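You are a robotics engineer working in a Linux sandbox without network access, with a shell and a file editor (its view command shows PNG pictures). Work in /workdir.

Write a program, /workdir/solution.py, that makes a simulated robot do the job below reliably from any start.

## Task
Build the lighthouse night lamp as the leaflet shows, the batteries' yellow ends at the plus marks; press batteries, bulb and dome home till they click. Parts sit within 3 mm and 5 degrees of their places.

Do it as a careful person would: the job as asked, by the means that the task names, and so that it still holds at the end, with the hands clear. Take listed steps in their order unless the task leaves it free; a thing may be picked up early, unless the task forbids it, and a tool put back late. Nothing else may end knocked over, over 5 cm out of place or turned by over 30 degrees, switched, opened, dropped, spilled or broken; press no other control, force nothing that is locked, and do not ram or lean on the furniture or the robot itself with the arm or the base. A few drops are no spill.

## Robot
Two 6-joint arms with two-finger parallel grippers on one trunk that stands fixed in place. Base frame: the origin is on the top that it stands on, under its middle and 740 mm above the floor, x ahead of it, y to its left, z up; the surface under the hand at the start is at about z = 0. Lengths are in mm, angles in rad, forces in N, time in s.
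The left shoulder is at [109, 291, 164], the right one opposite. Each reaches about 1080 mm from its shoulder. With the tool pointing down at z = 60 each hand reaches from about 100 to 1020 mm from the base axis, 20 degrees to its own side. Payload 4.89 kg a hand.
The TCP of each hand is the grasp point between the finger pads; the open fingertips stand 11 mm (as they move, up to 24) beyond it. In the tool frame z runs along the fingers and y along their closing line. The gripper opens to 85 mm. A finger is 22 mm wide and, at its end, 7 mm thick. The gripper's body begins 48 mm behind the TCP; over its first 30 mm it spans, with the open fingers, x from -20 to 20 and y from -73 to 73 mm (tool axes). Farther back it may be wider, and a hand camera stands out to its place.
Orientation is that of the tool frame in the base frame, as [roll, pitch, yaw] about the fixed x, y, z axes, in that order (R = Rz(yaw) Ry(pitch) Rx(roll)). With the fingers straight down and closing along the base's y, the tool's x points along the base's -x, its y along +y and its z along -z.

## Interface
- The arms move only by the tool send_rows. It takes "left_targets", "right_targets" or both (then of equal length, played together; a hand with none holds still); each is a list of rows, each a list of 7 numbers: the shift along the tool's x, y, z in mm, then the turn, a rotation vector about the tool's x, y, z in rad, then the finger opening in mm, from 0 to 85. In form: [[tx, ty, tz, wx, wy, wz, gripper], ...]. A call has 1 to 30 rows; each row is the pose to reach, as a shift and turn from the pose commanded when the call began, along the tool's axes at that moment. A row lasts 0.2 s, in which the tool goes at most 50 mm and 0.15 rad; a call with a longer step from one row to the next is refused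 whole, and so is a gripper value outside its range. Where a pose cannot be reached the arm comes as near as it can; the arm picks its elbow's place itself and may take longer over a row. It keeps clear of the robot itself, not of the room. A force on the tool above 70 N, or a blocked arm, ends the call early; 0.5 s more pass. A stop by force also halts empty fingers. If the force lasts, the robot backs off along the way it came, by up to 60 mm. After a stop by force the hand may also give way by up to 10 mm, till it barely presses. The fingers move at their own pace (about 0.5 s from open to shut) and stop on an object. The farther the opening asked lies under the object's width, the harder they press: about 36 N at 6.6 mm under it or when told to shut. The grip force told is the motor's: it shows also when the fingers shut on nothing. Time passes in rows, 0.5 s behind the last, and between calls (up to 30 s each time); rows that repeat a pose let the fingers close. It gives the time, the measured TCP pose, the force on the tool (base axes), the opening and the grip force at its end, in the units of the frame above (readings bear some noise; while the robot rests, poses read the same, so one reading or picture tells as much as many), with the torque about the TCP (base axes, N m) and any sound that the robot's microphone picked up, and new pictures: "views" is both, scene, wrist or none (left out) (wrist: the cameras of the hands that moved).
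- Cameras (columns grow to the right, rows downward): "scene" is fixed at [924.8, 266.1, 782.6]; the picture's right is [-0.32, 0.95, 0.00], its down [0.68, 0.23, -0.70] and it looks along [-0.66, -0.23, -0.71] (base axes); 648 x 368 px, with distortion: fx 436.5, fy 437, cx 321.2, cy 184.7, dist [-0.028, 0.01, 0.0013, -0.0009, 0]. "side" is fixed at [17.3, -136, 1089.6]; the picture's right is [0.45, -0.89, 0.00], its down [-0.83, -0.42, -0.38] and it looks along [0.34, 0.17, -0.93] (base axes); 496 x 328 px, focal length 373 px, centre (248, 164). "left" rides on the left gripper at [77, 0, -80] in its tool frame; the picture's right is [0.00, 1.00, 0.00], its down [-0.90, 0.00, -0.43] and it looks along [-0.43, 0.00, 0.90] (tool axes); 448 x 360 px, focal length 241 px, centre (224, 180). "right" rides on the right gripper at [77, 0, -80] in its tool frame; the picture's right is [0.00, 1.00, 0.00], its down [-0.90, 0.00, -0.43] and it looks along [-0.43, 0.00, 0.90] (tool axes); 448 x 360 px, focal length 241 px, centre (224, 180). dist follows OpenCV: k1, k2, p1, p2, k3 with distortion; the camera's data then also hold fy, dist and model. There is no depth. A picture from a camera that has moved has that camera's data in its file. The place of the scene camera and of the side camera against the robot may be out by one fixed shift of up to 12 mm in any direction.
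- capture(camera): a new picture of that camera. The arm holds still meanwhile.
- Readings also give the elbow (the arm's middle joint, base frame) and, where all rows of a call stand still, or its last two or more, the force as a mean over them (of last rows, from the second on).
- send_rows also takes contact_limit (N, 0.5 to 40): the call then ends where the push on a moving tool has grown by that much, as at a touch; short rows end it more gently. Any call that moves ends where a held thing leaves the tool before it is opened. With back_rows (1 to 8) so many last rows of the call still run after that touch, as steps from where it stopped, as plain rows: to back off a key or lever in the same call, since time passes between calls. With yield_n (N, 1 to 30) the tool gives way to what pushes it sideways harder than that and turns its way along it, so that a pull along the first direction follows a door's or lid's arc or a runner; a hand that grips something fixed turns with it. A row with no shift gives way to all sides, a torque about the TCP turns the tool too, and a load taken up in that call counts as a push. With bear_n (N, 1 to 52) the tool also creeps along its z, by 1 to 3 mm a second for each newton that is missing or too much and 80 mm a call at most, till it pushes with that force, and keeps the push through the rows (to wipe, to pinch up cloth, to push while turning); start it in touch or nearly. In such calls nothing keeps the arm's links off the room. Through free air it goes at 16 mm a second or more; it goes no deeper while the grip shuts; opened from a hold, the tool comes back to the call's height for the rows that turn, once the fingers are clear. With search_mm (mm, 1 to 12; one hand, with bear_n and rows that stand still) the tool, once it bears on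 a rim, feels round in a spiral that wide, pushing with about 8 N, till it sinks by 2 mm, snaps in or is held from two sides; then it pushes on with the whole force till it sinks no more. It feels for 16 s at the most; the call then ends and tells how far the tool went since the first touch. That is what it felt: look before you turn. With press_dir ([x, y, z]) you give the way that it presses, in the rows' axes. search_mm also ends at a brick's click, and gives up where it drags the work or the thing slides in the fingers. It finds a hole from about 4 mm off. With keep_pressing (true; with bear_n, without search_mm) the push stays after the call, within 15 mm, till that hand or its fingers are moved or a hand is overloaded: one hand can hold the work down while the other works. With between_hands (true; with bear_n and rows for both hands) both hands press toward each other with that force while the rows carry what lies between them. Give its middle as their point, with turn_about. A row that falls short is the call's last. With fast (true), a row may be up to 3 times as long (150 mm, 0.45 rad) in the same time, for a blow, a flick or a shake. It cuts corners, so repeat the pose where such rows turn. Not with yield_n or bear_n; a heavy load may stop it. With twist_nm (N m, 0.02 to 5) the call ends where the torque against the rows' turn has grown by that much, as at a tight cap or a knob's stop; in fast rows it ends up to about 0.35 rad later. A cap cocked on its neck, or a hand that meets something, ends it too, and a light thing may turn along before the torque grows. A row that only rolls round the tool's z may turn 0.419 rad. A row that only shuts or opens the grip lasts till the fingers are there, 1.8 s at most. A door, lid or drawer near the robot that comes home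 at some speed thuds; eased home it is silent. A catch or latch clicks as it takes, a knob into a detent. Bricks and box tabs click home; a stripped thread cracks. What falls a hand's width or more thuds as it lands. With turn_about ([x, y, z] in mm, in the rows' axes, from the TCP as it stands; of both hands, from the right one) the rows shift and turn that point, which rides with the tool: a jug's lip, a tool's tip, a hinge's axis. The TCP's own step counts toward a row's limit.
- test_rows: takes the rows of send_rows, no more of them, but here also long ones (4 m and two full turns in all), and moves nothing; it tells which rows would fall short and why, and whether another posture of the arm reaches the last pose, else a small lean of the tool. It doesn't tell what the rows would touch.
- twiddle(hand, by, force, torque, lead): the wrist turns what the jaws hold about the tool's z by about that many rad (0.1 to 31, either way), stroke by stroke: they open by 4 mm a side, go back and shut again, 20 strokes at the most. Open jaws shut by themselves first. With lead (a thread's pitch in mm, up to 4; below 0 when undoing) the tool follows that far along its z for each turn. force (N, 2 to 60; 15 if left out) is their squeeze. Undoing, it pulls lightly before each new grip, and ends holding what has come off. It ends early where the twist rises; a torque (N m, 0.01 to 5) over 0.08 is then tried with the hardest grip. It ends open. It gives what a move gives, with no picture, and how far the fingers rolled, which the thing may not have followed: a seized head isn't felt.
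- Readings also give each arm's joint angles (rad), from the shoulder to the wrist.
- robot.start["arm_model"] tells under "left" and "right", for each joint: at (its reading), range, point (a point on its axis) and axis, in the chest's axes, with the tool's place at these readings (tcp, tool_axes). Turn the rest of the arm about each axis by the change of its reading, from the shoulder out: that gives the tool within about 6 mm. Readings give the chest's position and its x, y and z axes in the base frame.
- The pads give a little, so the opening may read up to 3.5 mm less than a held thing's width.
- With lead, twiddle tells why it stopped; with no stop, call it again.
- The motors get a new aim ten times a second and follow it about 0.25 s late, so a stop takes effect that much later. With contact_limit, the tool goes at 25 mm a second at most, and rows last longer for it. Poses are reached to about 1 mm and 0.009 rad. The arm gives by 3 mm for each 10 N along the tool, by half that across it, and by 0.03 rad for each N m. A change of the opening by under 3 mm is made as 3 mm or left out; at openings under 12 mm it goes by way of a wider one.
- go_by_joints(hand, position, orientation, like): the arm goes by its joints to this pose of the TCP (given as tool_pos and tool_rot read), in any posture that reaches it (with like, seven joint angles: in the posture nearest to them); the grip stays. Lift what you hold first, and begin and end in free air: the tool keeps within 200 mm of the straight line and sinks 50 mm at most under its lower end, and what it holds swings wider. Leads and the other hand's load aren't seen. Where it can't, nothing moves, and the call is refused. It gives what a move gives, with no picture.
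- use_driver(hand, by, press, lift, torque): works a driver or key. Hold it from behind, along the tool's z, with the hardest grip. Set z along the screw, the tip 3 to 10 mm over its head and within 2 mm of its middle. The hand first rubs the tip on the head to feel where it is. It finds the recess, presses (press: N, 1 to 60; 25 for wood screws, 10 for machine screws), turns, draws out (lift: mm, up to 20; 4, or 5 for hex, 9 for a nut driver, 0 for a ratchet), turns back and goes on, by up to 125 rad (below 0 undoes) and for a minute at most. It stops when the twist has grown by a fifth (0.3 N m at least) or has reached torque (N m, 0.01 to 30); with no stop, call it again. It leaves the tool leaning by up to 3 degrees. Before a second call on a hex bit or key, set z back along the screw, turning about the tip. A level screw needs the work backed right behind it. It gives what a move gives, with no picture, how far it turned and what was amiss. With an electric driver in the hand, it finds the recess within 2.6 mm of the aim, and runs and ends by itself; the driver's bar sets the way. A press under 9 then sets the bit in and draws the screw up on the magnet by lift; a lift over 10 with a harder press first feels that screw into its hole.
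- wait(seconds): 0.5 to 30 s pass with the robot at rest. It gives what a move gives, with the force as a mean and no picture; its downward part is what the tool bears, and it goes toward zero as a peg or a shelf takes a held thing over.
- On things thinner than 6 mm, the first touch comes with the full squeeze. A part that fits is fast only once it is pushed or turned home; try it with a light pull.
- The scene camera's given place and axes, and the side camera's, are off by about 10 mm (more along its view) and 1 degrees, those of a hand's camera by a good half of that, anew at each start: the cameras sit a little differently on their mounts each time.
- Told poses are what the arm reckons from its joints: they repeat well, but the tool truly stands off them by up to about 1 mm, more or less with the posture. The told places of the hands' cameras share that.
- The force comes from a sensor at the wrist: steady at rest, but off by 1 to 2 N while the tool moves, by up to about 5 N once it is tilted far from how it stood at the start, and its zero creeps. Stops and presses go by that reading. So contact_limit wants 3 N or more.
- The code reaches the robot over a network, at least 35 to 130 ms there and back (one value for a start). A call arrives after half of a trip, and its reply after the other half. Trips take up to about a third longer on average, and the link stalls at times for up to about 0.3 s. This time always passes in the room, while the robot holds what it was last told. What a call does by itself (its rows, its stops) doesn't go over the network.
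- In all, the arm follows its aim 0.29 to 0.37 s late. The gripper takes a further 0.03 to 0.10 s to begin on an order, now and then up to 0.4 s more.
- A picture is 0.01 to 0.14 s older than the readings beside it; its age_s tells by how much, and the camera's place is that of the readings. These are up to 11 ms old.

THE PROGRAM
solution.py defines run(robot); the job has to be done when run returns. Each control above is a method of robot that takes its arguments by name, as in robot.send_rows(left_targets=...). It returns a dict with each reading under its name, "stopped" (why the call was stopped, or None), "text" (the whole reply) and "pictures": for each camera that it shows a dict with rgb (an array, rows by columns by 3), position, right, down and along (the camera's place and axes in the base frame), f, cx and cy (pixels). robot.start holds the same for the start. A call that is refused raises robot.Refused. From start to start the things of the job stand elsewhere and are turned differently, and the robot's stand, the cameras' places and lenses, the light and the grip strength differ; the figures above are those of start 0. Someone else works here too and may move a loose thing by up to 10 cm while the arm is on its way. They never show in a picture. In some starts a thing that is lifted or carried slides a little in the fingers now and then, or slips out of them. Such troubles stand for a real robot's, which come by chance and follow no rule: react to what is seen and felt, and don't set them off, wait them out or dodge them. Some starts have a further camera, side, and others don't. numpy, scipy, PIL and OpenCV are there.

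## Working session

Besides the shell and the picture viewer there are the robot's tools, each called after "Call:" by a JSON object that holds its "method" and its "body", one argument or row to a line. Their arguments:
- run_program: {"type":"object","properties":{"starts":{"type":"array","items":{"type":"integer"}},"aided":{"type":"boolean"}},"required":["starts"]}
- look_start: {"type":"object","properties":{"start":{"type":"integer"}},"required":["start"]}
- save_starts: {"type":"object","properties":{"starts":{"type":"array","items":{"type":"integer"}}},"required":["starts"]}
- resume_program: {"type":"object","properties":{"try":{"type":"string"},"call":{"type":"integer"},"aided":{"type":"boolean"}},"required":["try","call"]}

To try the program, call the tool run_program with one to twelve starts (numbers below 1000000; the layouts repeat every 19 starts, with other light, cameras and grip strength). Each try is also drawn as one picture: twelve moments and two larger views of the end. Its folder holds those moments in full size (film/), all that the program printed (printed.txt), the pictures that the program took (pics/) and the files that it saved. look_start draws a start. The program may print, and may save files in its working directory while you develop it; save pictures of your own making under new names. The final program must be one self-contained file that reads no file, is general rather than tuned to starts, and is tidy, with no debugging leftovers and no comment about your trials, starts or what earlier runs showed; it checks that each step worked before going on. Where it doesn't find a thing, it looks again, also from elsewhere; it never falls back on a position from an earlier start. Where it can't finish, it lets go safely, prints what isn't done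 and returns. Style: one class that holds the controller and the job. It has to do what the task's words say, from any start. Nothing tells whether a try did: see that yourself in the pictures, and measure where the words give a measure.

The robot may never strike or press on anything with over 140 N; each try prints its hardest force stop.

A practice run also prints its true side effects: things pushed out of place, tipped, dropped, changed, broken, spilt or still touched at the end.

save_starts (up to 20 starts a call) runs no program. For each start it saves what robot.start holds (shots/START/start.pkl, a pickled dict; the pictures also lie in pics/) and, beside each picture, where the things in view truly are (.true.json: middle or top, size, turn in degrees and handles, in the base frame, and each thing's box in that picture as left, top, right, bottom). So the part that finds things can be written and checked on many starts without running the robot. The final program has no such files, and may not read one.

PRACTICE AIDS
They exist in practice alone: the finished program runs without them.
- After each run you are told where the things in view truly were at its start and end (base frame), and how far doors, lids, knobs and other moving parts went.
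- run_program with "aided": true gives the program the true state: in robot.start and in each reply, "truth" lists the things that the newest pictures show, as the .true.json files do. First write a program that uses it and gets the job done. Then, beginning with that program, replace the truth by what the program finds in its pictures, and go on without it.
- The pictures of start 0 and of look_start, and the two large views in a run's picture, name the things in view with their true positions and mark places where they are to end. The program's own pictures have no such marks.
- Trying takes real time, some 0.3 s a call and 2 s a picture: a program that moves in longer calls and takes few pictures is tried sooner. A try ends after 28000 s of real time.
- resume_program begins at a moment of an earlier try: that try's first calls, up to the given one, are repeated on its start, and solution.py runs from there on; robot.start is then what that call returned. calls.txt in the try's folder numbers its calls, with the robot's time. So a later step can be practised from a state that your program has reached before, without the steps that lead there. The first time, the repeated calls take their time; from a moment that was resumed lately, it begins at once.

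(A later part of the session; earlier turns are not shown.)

```bash
cd /workdir && cat > lg.sh <<'E'
#!/bin/bash
# lg.sh RUN FROM TO : compact log
sed -n "/$2/,/$3/p" runs/$1/dev.txt | grep -v -E "STOP/SOUND.*bear_n" | sed -E 's/T\[/[/; s/ +/ /g; s/\.0,/,/g; s/\.0\]/]/g; s/stopped in row/row/; s/\[\]$//; s/\[ /[/g; s/-0\. /0 /g; s/0\. /0 /g; s/ skew 0 / /' | cut -c1-${4:-190}
E
chmod +x lg.sh; for s in 20; do ./lg.sh 014_start$s "PLACED gallery" XXX | head -75; done
```

```text
765s v100 PLACED gallery [351, 87, 162] err[-1.7 -2.7 -2.5] tilt 8 yaw 121.0
789s v102 refit bulb sc 0.70 sh 2.0 rest 1 [228.7 405.6 16.2] d [3.4 -1.1 2.9] tilt 90.0 yaw 157.5 [230, 405, 16] err[-0.3 0.2 0.2] tilt 90 yaw 68.0
789s v102 plan bulb stage [303. 367. 16.] right cost 1.71 w 14/24 lean 0/0 [20 0 14.]
797s v103 last bulb sc 0.68 sh 4.0 rest - [228.7 405.4 16.2] d [0 -0.2 0 ] tilt 90.0 yaw -21.6 [230, 405, 16] err[-0.4 0.1 0.2] tilt 90 yaw 68.0
802s v103 gripped 14.0 14 [0.1 0.4 -0.1] [-0.1, 0.6, 0.9] 52.4
811s v104 hold sc 0.45 [-0.1 0.1 -0.1] [0 0 -0.] sh 0.63 w 13.6 [314, 360, 62] err[0.2 -0.1 -1.5] tilt 90 yaw -120.0
817s v104 felt -1.71 [-0.1, 0.2, 0.9] row 15 
828s v106 refit bulb sc 0.75 sh 2.0 rest None [314.2 359.7 15.5] d [-0.4 0.3 1. ] tilt 88.3 yaw 147.5 [313, 360, 16] err[0.3 0.2 -0.6] tilt 90 yaw -120.0
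828s v106 plan bulb stage [235. 365. 14.] right cost 6.11 w 14/24 lean 43/45 [19.1 0 28.2]
840s v107 last bulb sc 0.79 sh 4.0 rest - [314.1 359.6 15.6] d [-0.1 0 0.2] tilt 88.7 yaw 149.5 [313, 360, 16] err[0.2 0.1 -0.4] tilt 90 yaw -120.0
845s v107 gripped 13.6 14 [0.3 -0.1 0.1] [1, -1.8, 0.4] 32.4
853s v108 hold sc 0.49 [0 -0.1 0 ] [0 -0.1 0 ] sh 0.56 w 13.6 SLID sc 0.66 [-0.2 0 1.7] [0 -9.1 0.1] [236, 364, 70] err[-0.7 0.3 -0.6] tilt 1 yaw -85.0
853s v108 aim sc 0.76 sh 1.00 [-0.55 0.11 -0.44] 0.0
856s v109 hold sc 0.57 [-0.1 0 0.1] [0 -0.1 0 ] sh 0.55 w 13.6 alt sc 0.61 [-0.5 0 0.7] [0 -0.5 0.1] [234, 364, 39] err[1. 0.8 -0.6] tilt 8 yaw -85.0
856s v109 aim sc 0.70 sh 2.00 [-0.25 0.44 -0.65] 0.0
862s v109 felt 4.81 [-1.2, 2, 0.5] row 10 
868s v109 felt 4.51 [-1.2, 2.3, 0.3] row 10 
872s v109 felt 4.81 [-1, 2.2, 0] row 9 ( 
879s v109 felt 4.71 [-0.9, 2.1, 0] row 9 ( 
886s v109 felt 4.91 [-1, 2.1, 0.6] row 8 ( 
893s v109 felt 5.51 [-1.1, 2.3, -0.1] row 8 ( 
894s v110 hold sc 0.52 [0 0 0.2] [0 0 0.] sh 0.55 w 13.6 [233, 362, 33] err[0.2 1.4 -1.3] tilt 8 yaw -85.0
894s v110 aim sc 0.70 sh 2.00 [-0.25 0.44 -0.65] 0.0
900s v110 felt 4.71 [-1.7, 1.5, -0.4] row 9 ( 
907s v110 felt 4.81 [-1.4, 1.5, 0] row 8 ( 
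912s v110 felt 4.81 [-0.7, 2.2, 0.3] row 8 ( 
918s v110 felt 4.51 [-1.4, 1.3, -0.1] row 9 ( 
924s v110 felt 5.11 [-0.7, 1.9, 0.2] row 8 ( 
930s v110 felt 5.01 [-0.4, 2.7, 0.5] row 9 ( 
932s v111 hold sc 0.52 [0 0 0.1] [0 -0.1 0 ] sh 0.55 w 13.6 [233, 365, 33] err[0.9 1.7 -1.1] tilt 8 yaw -85.0
932s v111 aim sc 0.70 sh 2.00 [-0.25 0.44 -0.65] 0.0
935s v111 felt 5.25 [-0.7, 1.8, -0.3] row 9 ( 
942s v111 felt 4.85 [-0.7, 1.9, 0.5] row 9 ( 
949s v111 felt 5.15 [-1.3, 1.8, 0] row 8 ( 
954s v111 felt 4.65 [-0.9, 1.7, 0] row 9 ( 
961s v111 felt 5.85 [-0.5, 2.5, -0.1] row 6 ( 
968s v111 felt 5.05 [-0.5, 1.7, 0.3] row 9 ( 
970s v112 hold sc 0.52 [0.1 0.1 0.2] [0 0 0.] sh 0.54 w 13.6 [235, 367, 32] err[0.3 1. -0.5] tilt 8 yaw -85.0
970s v112 aim sc 0.70 sh 2.00 [-0.25 0.44 -0.65] 0.0
974s v112 felt 4.54 [-0.8, 2.3, -0.4] row 8 ( 
978s v112 felt 4.84 [-0.6, 1.7, -0.4] row 9 ( 
988s v113 hold sc 0.72 [-0.1 0.2 -0.1] [0 0.1 -0.1] sh 0.55 w 13.6 alt sc 0.75 [-1.8 0.2 1.7] [0.1 7.5 -0.1] [314, 360, 63] err[-0.9 0.4 -2.3] tilt 81 yaw -133.0
994s v113 felt -0.32 [0.8, -1.2, 1.4] row 14 
1007s v115 refit bulb sc 0.65 sh 2.0 rest None [316.3 358.3 15.4] d [2. -1.2 0.1] tilt 91.6 yaw 151.8 [315, 359, 16] err[0.4 -0.2 -0.6] tilt 90 yaw -120.0
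1007s v115 plan bulb stage [235. 365. 14.] right cost 6.46 w 14/24 lean 47/45 [19.1 0 28.2]
1016s v116 last bulb sc 0.71 sh 4.0 rest - [315.8 358.5 15.7] d [-0.5 0.2 0.3] tilt 90.4 yaw 150.0 [315, 359, 16] err[-0.1 0 -0.3] tilt 90 yaw -120.0
1023s v116 gripped 13.6 14 [0 0.3 0.3] [0.7, -1.6, 0] 52.5
1032s v117 hold sc 0.47 [0 0 0.1] [0 -0.1 0 ] sh 0.54 w 13.6 SLID sc 0.63 [-0.1 0 1.7] [0 -9. 0.] [236, 366, 69] err[-0.3 -0.7 -0.1] tilt 1 yaw -86.0
1032s v117 aim sc 0.72 sh 1.00 [-0.36 -0.07 -0.47] 0.0
1035s v118 hold sc 0.55 [0 0 0.2] [0 -0.1 0 ] sh 0.55 w 13.6 alt sc 0.58 [-0.4 0 0.8] [0 -0.7 0 ] [235, 364, 39] err[-0.2 1.2 -0.9] tilt 10 yaw -86.0
1035s v118 aim sc 0.70 sh 2.00 [0.04 0.52 -0.78] 0.0
1039s v118 felt 4.98 [-1, 1.9, 0.1] row 11 
1043s v118 felt 4.78 [-1.3, 1.5, -0.1] row 9 ( 
1048s v118 felt 4.98 [-1.2, 1.8, 0.1] row 8 ( 
1055s v118 felt 4.98 [-1, 2.1, 0] row 8 ( 
1062s v118 felt 5.18 [-0.7, 1.4, -0.1] row 8 ( 
1066s v118 felt 4.78 [-0.2, 2.5, -0.2] row 9 ( 
1068s v119 hold sc 0.55 [0 0 0.2] [0 -0.1 0 ] sh 0.55 w 13.6 [234, 363, 33] err[-0.1 0.7 -1. ] tilt 10 yaw -86.0
1068s v119 aim sc 0.70 sh 2.00 [0.04 0.52 -0.78] 0.0
1071s v119 felt 4.74 [-0.6, 2, -0.1] row 9 ( 
1076s v119 felt 4.74 [-0.8, 1.2, 0.5] row 8 ( 
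1081s v119 felt 4.94 [-0.8, 2, -0.4] row 9 ( 
1088s v119 felt 5.04 [-0.9, 1.9, 0.8] row 8 ( 
1094s v119 felt 4.94 [-0.8, 1.7, 0.3] row 8 ( 
1101s v119 felt 5.04 [-0.4, 1.7, 0] row 8 ( 
1103s v120 hold sc 0.54 [0 0 0.2] [0 -0.1 0 ] sh 0.55 w 13.6 [234, 366, 32] err[0.4 1. -0.5] tilt 10 yaw -86.0
1103s v120 aim sc 0.70 sh 2.00 [0.04 0.52 -0.78] 0.0
1109s v120 felt 4.93 [-0.3, 3.2, -0.2] row 8 ( 
1116s v120 felt 4.83 [-1.3, 2.1, 0.5] row 8 ( 
1121s v120 felt 4.73 [-0.8, 2.3, 0] row 9 ( 
1128s v120 felt 4.83 [-1.1, 1.9, 0.1] row 8 ( 
1135s v120 felt 5.23 [-0.9, 2.4, 0.4] row 8 ( 
1141s v120 felt 4.73 [-0.6, 1.4, 0.2] row 9 ( 
1142s v121 hold sc 0.51 [0 0.1 0.2] [0 -0.1 0 ] sh 0.55 w 13.6 alt sc 0.54 [-0.3 0 0.6] [0 -0.6 0 ] [235, 366, 32] err[0 1.4 -0.7] tilt 10 yaw -86.0
1142s v121 aim sc 0.70 sh 2.00 [0.04 0.52 -0.78] 0.0
```

```bash
cd /workdir && for s in 21 33; do echo == $s; ./lg.sh 014_start$s "plan bulb direct" XXX | head -32; done
```

```text
== 21
780s v102 plan bulb direct right cost 0.57 w 14/24 lean 0/0 [0 0 33.5]
787s v103 last bulb sc 0.82 sh 4.0 rest - [233.8 264.2 25.3] d [-0.1 -0.1 0 ] tilt 0.0 yaw -130.4 [235, 264, 24] err[-1.2 0.2 0.3] tilt 0 yaw -169.0
792s v103 gripped 14.0 14 [0.3 0 0 ] [-0.1, 0.5, -1.1] 39.9
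798s v104 hold sc 0.69 [0.2 0.1 0.4] [0 0.2 0 ] sh 0.56 w 14.0 SLID sc 0.88 [0.5 0 0.1] [0 5.6 0 ] [348, -17, 218] err[-1.1 0.8 0.6] tilt 0 yaw 171.0
798s v104 aim sc 0.75 sh 0.78 [1.39 -0.39 -0.3 ] -0.0
801s v105 hold sc 0.87 [0.2 0 0.1] [0 -0.2 0 ] sh 0.54 w 14.0 [351, -18, 186] err[-1.3 0.9 0.2] tilt 5 yaw 171.0
801s v105 aim sc 0.72 sh 1.37 [1.48 -0.51 -0.56] -0.0
807s v105 felt 3.58 [-0.4, 0, 0.3] row 13 
814s v105 felt 3.68 [-0.8, 0.4, 0.3] row 10 
822s v105 felt 3.68 [-1, 0.7, -0.3] row 9 ( 
825s v105 felt 5.48 [-0.5, 0.5, -0.4] row 6 ( 
833s v105 felt 3.78 [-0.3, -0.1, 0.5] row 10 
836s v105 felt 6.18 [-0.5, 0.5, -0.6] row 6 ( 
838s v106 hold sc 0.85 [0.1 0 0 ] [0 -0.2 0 ] sh 0.54 w 14.0 [350, -17, 181] err[-1.9 1.1 0.7] tilt 5 yaw 171.0
838s v106 aim sc 0.72 sh 1.37 [1.48 -0.51 -0.56] -0.0
845s v106 felt 3.64 [-0.5, -0.1, 0.4] row 11 
852s v106 felt 7.04 [-0.7, 0.2, -0.2] row 5 ( 
857s v106 felt 3.74 [-0.6, 0.3, 0.8] row 12 
862s v106 felt 6.74 [-0.5, 0.7, -0.7] row 6 ( 
870s v106 felt 5.64 [-0.5, 0.6, -0.6] row 10 
875s v106 felt 6.54 [-0.6, 0.6, -0.2] row 6 ( 
877s v107 hold sc 0.90 [0.2 0 0.1] [0 -0.2 0 ] sh 0.54 w 14.0 [352, -18, 182] err[-1.3 0.8 0.2] tilt 5 yaw 171.0
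877s v107 aim sc 0.72 sh 1.37 [1.48 -0.51 -0.56] -0.0
881s v107 felt 6.05 [-0.3, 0.3, -0.6] row 8 ( 
886s v107 felt 7.45 [-0.8, 0.8, -0.5] row 6 ( 
893s v107 felt 6.05 [-0.4, 0, -0.7] row 8 ( 
900s v107 felt 7.45 [-0.6, 0.4, -0.5] row 7 ( 
907s v107 felt 5.55 [-0.3, 0.8, -0.7] row 9 ( 
914s v107 felt 7.45 [-0.4, 0.9, -0.3] row 7 ( 
916s v108 hold sc 0.88 [0.1 0 0 ] [0 -0.2 0 ] sh 0.54 w 14.0 [354, -17, 183] err[-1.9 0.4 -0.1] tilt 5 yaw 170.0
916s v108 aim sc 0.72 sh 1.37 [1.48 -0.51 -0.56] -0.0
922s v108 felt 6.39 [-0.4, 0.7, -1.1] row 8 ( 
== 33
1062s v121 plan bulb direct right cost 0.56 w 14/24 lean 0/0 [0 0 33.5]
1069s v122 last bulb sc 0.75 sh 4.0 rest - [235. 365.3 25.3] d [0 -0.1 0 ] tilt 0.0 yaw 4.6 [235, 365, 24] err[0 0.3 0.3] tilt 0 yaw -72.0
1077s v122 gripped 14.0 14 [-0.8 0.5 -0.6] [-0.3, 0.5, 0.5] 25.0
1082s v123 hold sc 0.67 [0.4 0 0.7] [0 0.2 0 ] sh 0.58 w 14.0 SLID sc 0.82 [0.8 0 0.2] [0 5.2 0 ] [350, 84, 216] err[-0.4 0.3 0.8] tilt 0 yaw -91.0
1082s v123 aim sc 0.74 sh 0.76 [0.71 1.18 -0.36] 0.0
1086s v124 hold sc 0.82 [0.1 0 -0.1] [0 -0.3 0 ] sh 0.56 w 14.0 alt sc 0.87 [0.2 0 -0.3] [0 -1.3 0 ] [350, 86, 187] err[0 -0.4 -0.3] tilt 5 yaw -91.0
1086s v124 aim sc 0.73 sh 1.33 [0.71 1.14 -0.51] 0.0
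1093s v124 felt 3.48 [-0.2, -0.8, 1.9] row 11 
1093s v124 in at (0, 0) [349.8 85.2 160 ]
1095s v124 pressed 12 [350.3 87.6 195.9] [-0.8, -2.1, 10.9] 14.0 
1097s v124 pressed 22 [349.8 87.7 193.1] [-1.6, -2.5, 20] 14.0 
1112s v126 refit bulb sc 0.80 sh 1.9 rest None [349.7 85.7 175.6] d [-0.1 0.5 2.1] tilt 4.3 yaw -92.4 [350, 85, 175] err[-0.3 0.6 -0.4] tilt 0 yaw -93.0
1112s v126 plan bulb stage [235. 365. 14.] right cost 0.60 w 14/24 lean 4/0 [0 0 32.]
1119s v127 last bulb sc 0.65 sh 3.9 rest - [349.7 85.7 175.8] d [0 0 0.1] tilt 3.8 yaw -97.1 [350, 85, 175] err[-0.4 0.6 -0.2] tilt 0 yaw -93.0
1124s v127 gripped 14.0 14 [-0.2 -0.2 0 ] [-0.8, 0, 1] 25.0
1129s v128 hold sc 0.63 [-0.1 0 0 ] [0 0.1 0 ] sh 0.58 w 14.0 SLID sc 0.74 [0.3 0 -0.5] [0 5.2 0 ] [235, 365, 71] err[-0.1 0.7 -0.6] tilt 4 yaw -70.0
1129s v128 aim sc 0.86 sh 1.00 [0.12 0.3 -0.19] -0.0
1132s v129 hold sc 0.50 [0 0 -0.1] [0 -0.2 0 ] sh 0.56 w 14.0 alt sc 0.58 [-0.9 0.1 4.2] [0 8.9 0 ] [235, 365, 38] err[-0.1 0.8 0.4] tilt 9 yaw -70.0
1132s v129 aim sc 0.80 sh 1.47 [0.21 0.17 -0.3 ] -0.0
1138s v129 felt 4.81 [-0.2, -0.1, 0.9] row 11 
1147s v129 felt 5.51 [-0.7, 0.7, 1.2] row 8 ( 
1154s v129 felt 4.11 [-0.7, 0.6, 1] row 8 ( 
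1159s v129 felt 5.51 [-0.7, 0.9, 1.9] row 9 ( 
1164s v129 felt 4.71 [0, 0.6, 0.8] row 9 ( 
1171s v129 felt 5.71 [-0.9, 0.6, 1.4] row 8 ( 
1173s v130 hold sc 0.57 [0.1 -0.1 -0.1] [0 -0.3 0 ] sh 0.58 w 14.0 SLID sc 0.66 [-0.7 0 1.1] [0 -8.4 0 ] [235, 367, 32] err[0 0.4 0.6] tilt 9 yaw -70.0
1173s v130 aim sc 0.80 sh 1.47 [0.21 0.17 -0.3 ] -0.0
1181s v130 felt -0.77 [-0.9, -0.1, 3] 
1181s v130 in at (0, 0) [235. 365.4 11.5]
1195s v132 refit bulb sc 0.81 sh 2.0 rest 0 [234.8 365.6 25.3] d [-0.4 -0.1 1.1] tilt 0.0 yaw -70.6 [235, 365, 24] err[-0.2 0.6 0.3] tilt 0 yaw -70.0
1195s v132 plan bulb direct right cost 0.65 w 14/24 lean 0/0 [0 0 33.5]
1205s v133 last bulb sc 0.77 sh 4.0 rest - [234.9 365.6 25.3] d [0.1 0 0 ] tilt 0.0 yaw -70.6 [235, 365, 24] err[-0.1 0.6 0.3] tilt 0 yaw -70.0
```

```bash
cd /workdir && for s in 21 35; do echo == $s; ./lg.sh 014_start$s "refit house" "PLACED house" | head -32; done; ./lg.sh 014_start20 "plan gallery" "PLACED gallery" | tail -14
```

```text
== 21
214s v30 refit house sc 0.78 sh 2.0 rest 0 [394.3 -280.8 29. ] d [0.3 -1.2 -0.6] tilt 0.0 yaw 89.9 [395, -280, 29] err[-0.9 -0.8 0 ] tilt 0 yaw -90.0
214s v30 door 0.0
218s v31 door 1.0
218s v31 plan house direct left cost 0.33 w 60/70 lean 0/0 [0 0 31.7]
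224s v32 last house sc 0.84 sh 5.0 rest - [394.1 -280.7 29. ] d [0 0 0.] tilt 0.0 yaw 90.0 [395, -280, 29] err[-1.1 -0.7 0 ] tilt 0 yaw -90.0
232s v32 gripped 60.0 60 [-0.4 0 0.3] [-0.8, 0, 2.7] 41.4
242s v33 hold sc 0.85 [-0.2 0 0.4] [-0.1 0.3 -0.1] sh 0.91 w 60.0 [350, -120, 94] err[-0.5 -0.6 -0.2] tilt 0 yaw 90.0
242s v33 aim sc 0.81 sh 0.51 [0.42 -0.21 -0.04] -0.29
245s v34 hold sc 0.85 [-0.2 0.1 0.4] [0 0.2 0 ] sh 0.91 w 60.0 [351, -120, 64] err[-0.4 -0.8 -0.1] tilt 0 yaw 90.0
245s v34 aim sc 0.79 sh 1.09 [0.45 -0.19 0 ] -0.27
250s v34 felt -0.3 [0.4, 0.1, 0.1] row 16 
250s v34 in at (0, 0) [350.4 -120.6 29. ]
254s v35 built house sc 0.91 sh 1.0 rest - [350.2 -120.8 48.9] d [0 -0.2 0 ] tilt 0.2 yaw -90.4 [351, -121, 49] err[-0.6 0.2 0 ] tilt 0 yaw 90.0
254s v35 PLACED house [351, -121, 49] err[-0.6 0.4 0 ] tilt 0 yaw 90.0
== 35
202s v27 refit house sc 0.89 sh 2.0 rest 0 [419.1 -188. 28.9] d [0.2 0.5 0.1] tilt 0.0 yaw -170.3 [419, -188, 29] err[0.1 -0.2 0 ] tilt 0 yaw 10.0
202s v27 door 0.0
207s v28 door 1.0
207s v28 plan house direct left cost 0.19 w 60/70 lean 0/0 [0 0 31.7]
213s v29 last house sc 0.54 sh 5.0 rest - [419. -188. 28.9] d [0 0 -0.] tilt 0.0 yaw -170.3 [341, -200, 29] err[78.1 11.8 0 ] tilt 0 yaw 11.0
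221s v31 refit house sc 0.18 sh 2.0 rest 5 [410.6 -185.5 29. ] d [-8.5 2.5 0 ] tilt 180.0 yaw 75.8 [341, -200, 29] err[69.5 14.7 -0.1] tilt 0 yaw 11.0
239s v34 found house sc 0.85 sh 3.0 rest - [341.2 -199.9 29.1] d [0 0 0.] tilt 0.4 yaw -169.2 [341, -200, 29] err[0.3 -0.1 0.1] tilt 0 yaw 11.0
250s v36 refit house sc 0.92 sh 2.0 rest 0 [341. -200.1 29. ] d [-0.2 -0.2 -0.1] tilt 0.0 yaw 10.8 [341, -200, 29] err[0 0.1 0 ] tilt 0 yaw 11.0
250s v36 door -1.0
250s v36 plan house direct left cost 0.16 w 60/70 lean 0/0 [0 0 31.7]
256s v37 last house sc 0.91 sh 4.0 rest - [341.1 -199.7 29. ] d [0.2 0 0 ] tilt 0.0 yaw -169.1 [341, -200, 29] err[0.2 0.1 0 ] tilt 0 yaw 11.0
261s v37 gripped 60.1 60 [-0.2 0.1 -0.1] [-0.1, 0.6, 0.1] 18.6
267s v38 hold sc 0.84 [0 -0.2 0.5] [0.2 -0.3 0.1] sh 0.92 w 60.1 [350, -20, 93] err[0 -0.2 -0.4] tilt 0 yaw 91.0
267s v38 aim sc 0.82 sh 0.50 [0.61 -0.24 -0.11] -0.01
270s v39 hold sc 0.86 [-0.1 -0.2 0.5] [0.2 -0.3 0.1] sh 0.92 w 60.1 [351, -20, 64] err[0.1 -0.2 0.1] tilt 0 yaw 90.0
270s v39 aim sc 0.81 sh 0.93 [0.56 -0.21 -0.29] -0.02
278s v39 felt -0.31 [-0.6, 0.1, 0.4] row 18 
278s v39 in at (0, 0) [351.3 -20.5 28.7]
282s v40 built house sc 0.93 sh 1.0 rest - [351.3 -20 48.7] d [0.2 0.5 0 ] tilt 0.2 yaw -90.0 [351, -20, 49] err[0.5 0 -0.3] tilt 0 yaw 90.0
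282s v40 PLACED house [351, -20, 49] err[0.3 -0.5 0 ] tilt 0 yaw 90.0
716s v94 hold sc 0.77 [0 0.1 0 ] [0.1 0.4 0 ] sh 0.98 w 56.0 [300, -315, 65] err[0.1 -0.3 -0.5] tilt 0 yaw 90.0
721s v94 felt -0.63 [0, -0.3, 0.7] row 14 
732s v96 refit gallery sc 0.79 sh 2.0 rest 0 [299.3 -315.3 18. ] d [0 0.3 0.6] tilt 0.0 yaw 118.2 [299, -315, 20] err[0.3 -0.3 -0.5] tilt 0 yaw 90.0
732s v96 plan gallery direct left cost 0.37 w 55.5/66 lean 0/0 [0 0 24.1]
742s v97 last gallery sc 0.75 sh 4.0 rest - [299.2 -315.3 18. ] d [0 0 -0.] tilt 0.0 yaw 117.6 [299, -315, 20] err[0.2 -0.3 -0.5] tilt 0 yaw 90.0
747s v97 gripped 56.0 55.5 [-0.5 0 0.5] [-0.3, 0.2, -0.1] 52.0
752s v98 hold sc 0.23 [-0.2 0 0.2] [0 -0.4 0 ] sh 0.95 w 55.6 SLID sc 0.39 [-0.9 0 2. ] [0 -7.9 0 ] [351, 85, 210] err[-0.4 -1.4 -6.9] tilt 0 yaw 120.0
752s v98 aim sc 0.81 sh 0.53 [0.36 0.29 0.07] -0.0
755s v99 hold sc 0.41 [-0.2 -0.1 -0.1] [0 0.2 0 ] sh 0.96 w 55.6 [351, 86, 184] err[-1.4 -2.5 -8.5] tilt 8 yaw 121.0
755s v99 aim sc 0.79 sh 0.93 [0.51 0.48 0.01] -0.0
761s v99 felt -2.88 [-0.3, -0.7, 0] 
761s v99 in at (0, 0) [349.3 84.3 149. ]
765s v100 built gallery sc 0.59 sh 1.0 rest - [349.3 83.9 158.2] d [0 -0.3 0.2] tilt 2.1 yaw -89.6 [351, 87, 162] err[-1.7 -3. -2.3] tilt 8 yaw 121.0
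765s v100 PLACED gallery [351, 87, 162] err[-1.7 -2.7 -2.5] tilt 8 yaw 121.0
```

```bash
cd /workdir && for s in 19 20 21 30 33 35; do echo == $s; grep -E "SHORT|no route|LOST|SLID|STOP" runs/014_start$s/dev.txt | grep -v -E "bear_n|bulb|w 1[34]\.[06] SLID" | sed -E 's/ +/ /g' | cut -c1-230; done; grep -h "in at" runs/014_*/dev.txt | awk '{print $5,$6}' | sort | uniq -c
```

```text
== 19
== 20
252s v35 STOP/SOUND right {} stopped in row 5 (right hand): the held thing left the tool; the commanded pose is now the measured one []
252s v35 LOST roof [ 399. -363. 54.]
367s v52 hold sc 0.65 [0.5 0.1 0.7] [-0.1 0. 0.1] sh 0.81 w 23.2 SLID sc 0.77 [-0. 0. 2.1] [ 0. 0.9 -0. ] T[150.0, 195.0, 72.0] err[0. 0. 0.9] tilt 0 yaw -120.0
404s v56 hold sc 0.62 [0.8 0.1 1. ] [ 0. -0.1 0. ] sh 0.72 w 23.2 SLID sc 0.77 [1.2 0.1 1.3] [ 0. 0.4 -0. ] T[282.0, -70.0, 100.0] err[ 0.3 -0.7 2.3] tilt 0 yaw -135.0
469s v61 STOP/SOUND right {} stopped in row 5 (right hand): the held thing left the tool; the commanded pose is now the measured one []
469s v61 LOST widest ring [416. 215. 54.]
752s v98 hold sc 0.23 [-0.2 -0. 0.2] [-0. -0.4 0. ] sh 0.95 w 55.6 SLID sc 0.39 [-0.9 -0. 2. ] [ 0. -7.9 -0. ] T[351.0, 85.0, 210.0] err[-0.4 -1.4 -6.9] tilt 0 yaw 120.0
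2588s v205 STOP/SOUND right {'contact_limit': 7} stopped in row 5 (right hand): the force on the tool changed by as much as was asked; the commanded pose now lies on the row's line, as far along as t []
== 21
== 30
224s v30 hold sc 0.16 [ 0.1 0.1 -0.2] [-0. -0.1 0. ] sh 0.91 w 60.1 SLID sc 0.79 [0.4 0.1 5.6] [-0.2 0.1 -0.1] T[351.0, -20.0, 88.0] err[-0.1 -0.5 5.2] tilt 0 yaw -90.0
512s v63 hold sc 0.09 [-0.1 0. 0.1] [-0.1 -0. -0.1] sh 0.95 w 52.0 SLID sc 0.72 [0. 0.1 7.3] [0.6 3.1 1. ] T[137.0, 196.0, 56.0] err[-2. -1.4 7.3] tilt 3 yaw -178.0
794s v95 hold sc 0.59 [-0. 0. 0.1] [-0. -0.2 0. ] sh 0.57 w 13.5 SLID sc 0.76 [-0.6 0. 1.4] [ 0. -3.1 -0. ] T[235.0, 366.0, 69.0] err[-0. -0.3 0.5] tilt 2 yaw -155.0
916s v108 SHORT right 1 [[1.063, 1.107, 0.762, 1.444, 0.889, -2.194], array([ 4.4, 13. ]), [1.063, 1.067, 0.723, 1.365, 0.889, -2.194], array([23.5, 13. ])] [ 1.34 -0.3 1.1 0.8 1.57 0.79] (row 2: the arm would meet the robot's bod
932s v111 SHORT right 1 [[1.062, 1.105, 0.763, 1.445, 0.888, 0.951], array([ 5. , 14.4]), [1.062, 1.065, 0.724, 1.365, 0.888, 0.951], array([24.4, 14.4])] [ 1.34 -0.3 1.1 0.8 1.57 0.79] (row 2: the arm would meet the robot's body;
963s v114 SHORT left 1 [[-0.346, -0.078, 2.608, 1.782, 1.841, -0.28], array([ 5. , 14.2]), [-0.346, -0.227, 2.544, 1.57, 1.841, -0.28], array([24.4, 14.2])] [ 1.35 -0.3 1.1 0.8 1.57 0.8 ] (row 2: the arm would meet the robot's bod
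1010s v117 SHORT left 1 [[-0.348, -0.078, 2.608, 1.782, 1.84, 2.862], array([ 5. , 14.2]), [-0.348, -0.227, 2.544, 1.57, 1.84, 2.862], array([24.4, 14.2])] [ 1.36 -0.3 1.1 0.8 1.58 0.81] (row 2: the arm would meet the robot's body
1068s v121 hold sc 0.50 [-1.1 -0.1 -1. ] [-0. 0.6 0. ] sh 0.77 w 32.8 SLID sc 0.73 [-1.7 -0.1 0. ] [-0. 5.6 -0. ] T[301.0, 301.0, 71.0] err[-1.4 -1.2 -0.9] tilt 174 yaw -171.0
== 33
824s v98 SHORT left 0 [[-1.346, 0.104, 2.605, 1.663, 1.566, 0.003], array([2.9, 0.3])] [ 1.35 -0.3 1.1 0.8 1.57 0.8 ] (row 1: the arm would meet the robot's body; short by 6.0 mm and 0.0 rad; no clear posture
928s v106 hold sc 0.76 [ 0.5 -0.1 0.4] [0. 0.3 0. ] sh 0.69 w 13.7 SLID sc 0.85 [-0.5 -0. 2.9] [ 0. -7.3 0. ] T[235.0, 366.0, 69.0] err[ 0.1 -0.2 0.2] tilt 1 yaw 54.0
== 35
889s v110 SHORT left 14 [[-0.366, -0.695, 2.533, 1.616, 1.669, 1.362], array([65.9, 12.9]), [-0.351, -0.709, 2.538, 1.602, 1.685, 1.66], array([73.4, 6.2])] [ 1.35 -0.3 1.1 0.8 1.57 0.8 ] (row 15: the arm would meet the robot's bo
      5 (-1, 0)
      2 (0, -1)
     85 (0, 0)
      1 (0, 1)
     11 (1, 0)
      1 (2, 0)
```

```bash
cd /workdir && ls && wc -l src/* && cat mk.py ed.py lg.sh
```

```text
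Pbase.pkl
Pparts.pkl
cal.pkl
cal0.py
cal_s0.pkl
dev.py
dev.txt
ed.py
ev.py
explore.py
fitbase.py
fitparts.py
gaps.py
kin0.py
lg.sh
lib0.py
mk.py
mk0.py
mock.py
pics
rect.py
runs
sheet.py
shots
solution.py
src
src_v1
start0
t
tb.py
tmp.py
tmp2.py
tp.py
ts.py
v
vlib.py
x1.py
  133 src/10_geometry.py
  170 src/20_robot.py
   36 src/30_shapes.py
  123 src/35_kit.py
  199 src/40_vision.py
  226 src/45_search.py
   51 src/48_grips.py
  207 src/50_looking.py
  183 src/60_motion.py
  392 src/70_handling.py
 1720 total
import sys,glob,re
s=''.join(open(f).read() for f in sorted(glob.glob('src/*.py')))
if 'final' in sys.argv:
    s=''.join(l for l in s.splitlines(True) if '#DEV' not in l)
else:
    s=s.replace('#DEVCODE\n',open('dev.py').read())
    for f in sys.argv[1:]: s+=open(f).read()
open('solution.py','w').write(s)
compile(s,'solution.py','exec')
def sub(f,a,b,n=1):
    f={'G':'src/10_geometry.py','R':'src/20_robot.py','SH':'src/30_shapes.py','K':'src/35_kit.py','V':'src/40_vision.py','F':'src/45_search.py','GR':'src/48_grips.py','L':'src/50_looking.py','M':'src/60_motion.py','H':'src/70_handling.py','D':'dev.py'}.get(f,f)
    s=open(f).read(); assert s.count(a)>=1,(f,a); open(f,'w').write(s.replace(a,b) if n==0 else s.replace(a,b,n))
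#!/bin/bash
# lg.sh RUN FROM TO : compact log
sed -n "/$2/,/$3/p" runs/$1/dev.txt | grep -v -E "STOP/SOUND.*bear_n" | sed -E 's/T\[/[/; s/ +/ /g; s/\.0,/,/g; s/\.0\]/]/g; s/stopped in row/row/; s/\[\]$//; s/\[ /[/g; s/-0\. /0 /g; s/0\. /0 /g; s/ skew 0 / /' | cut -c1-${4:-190}
```

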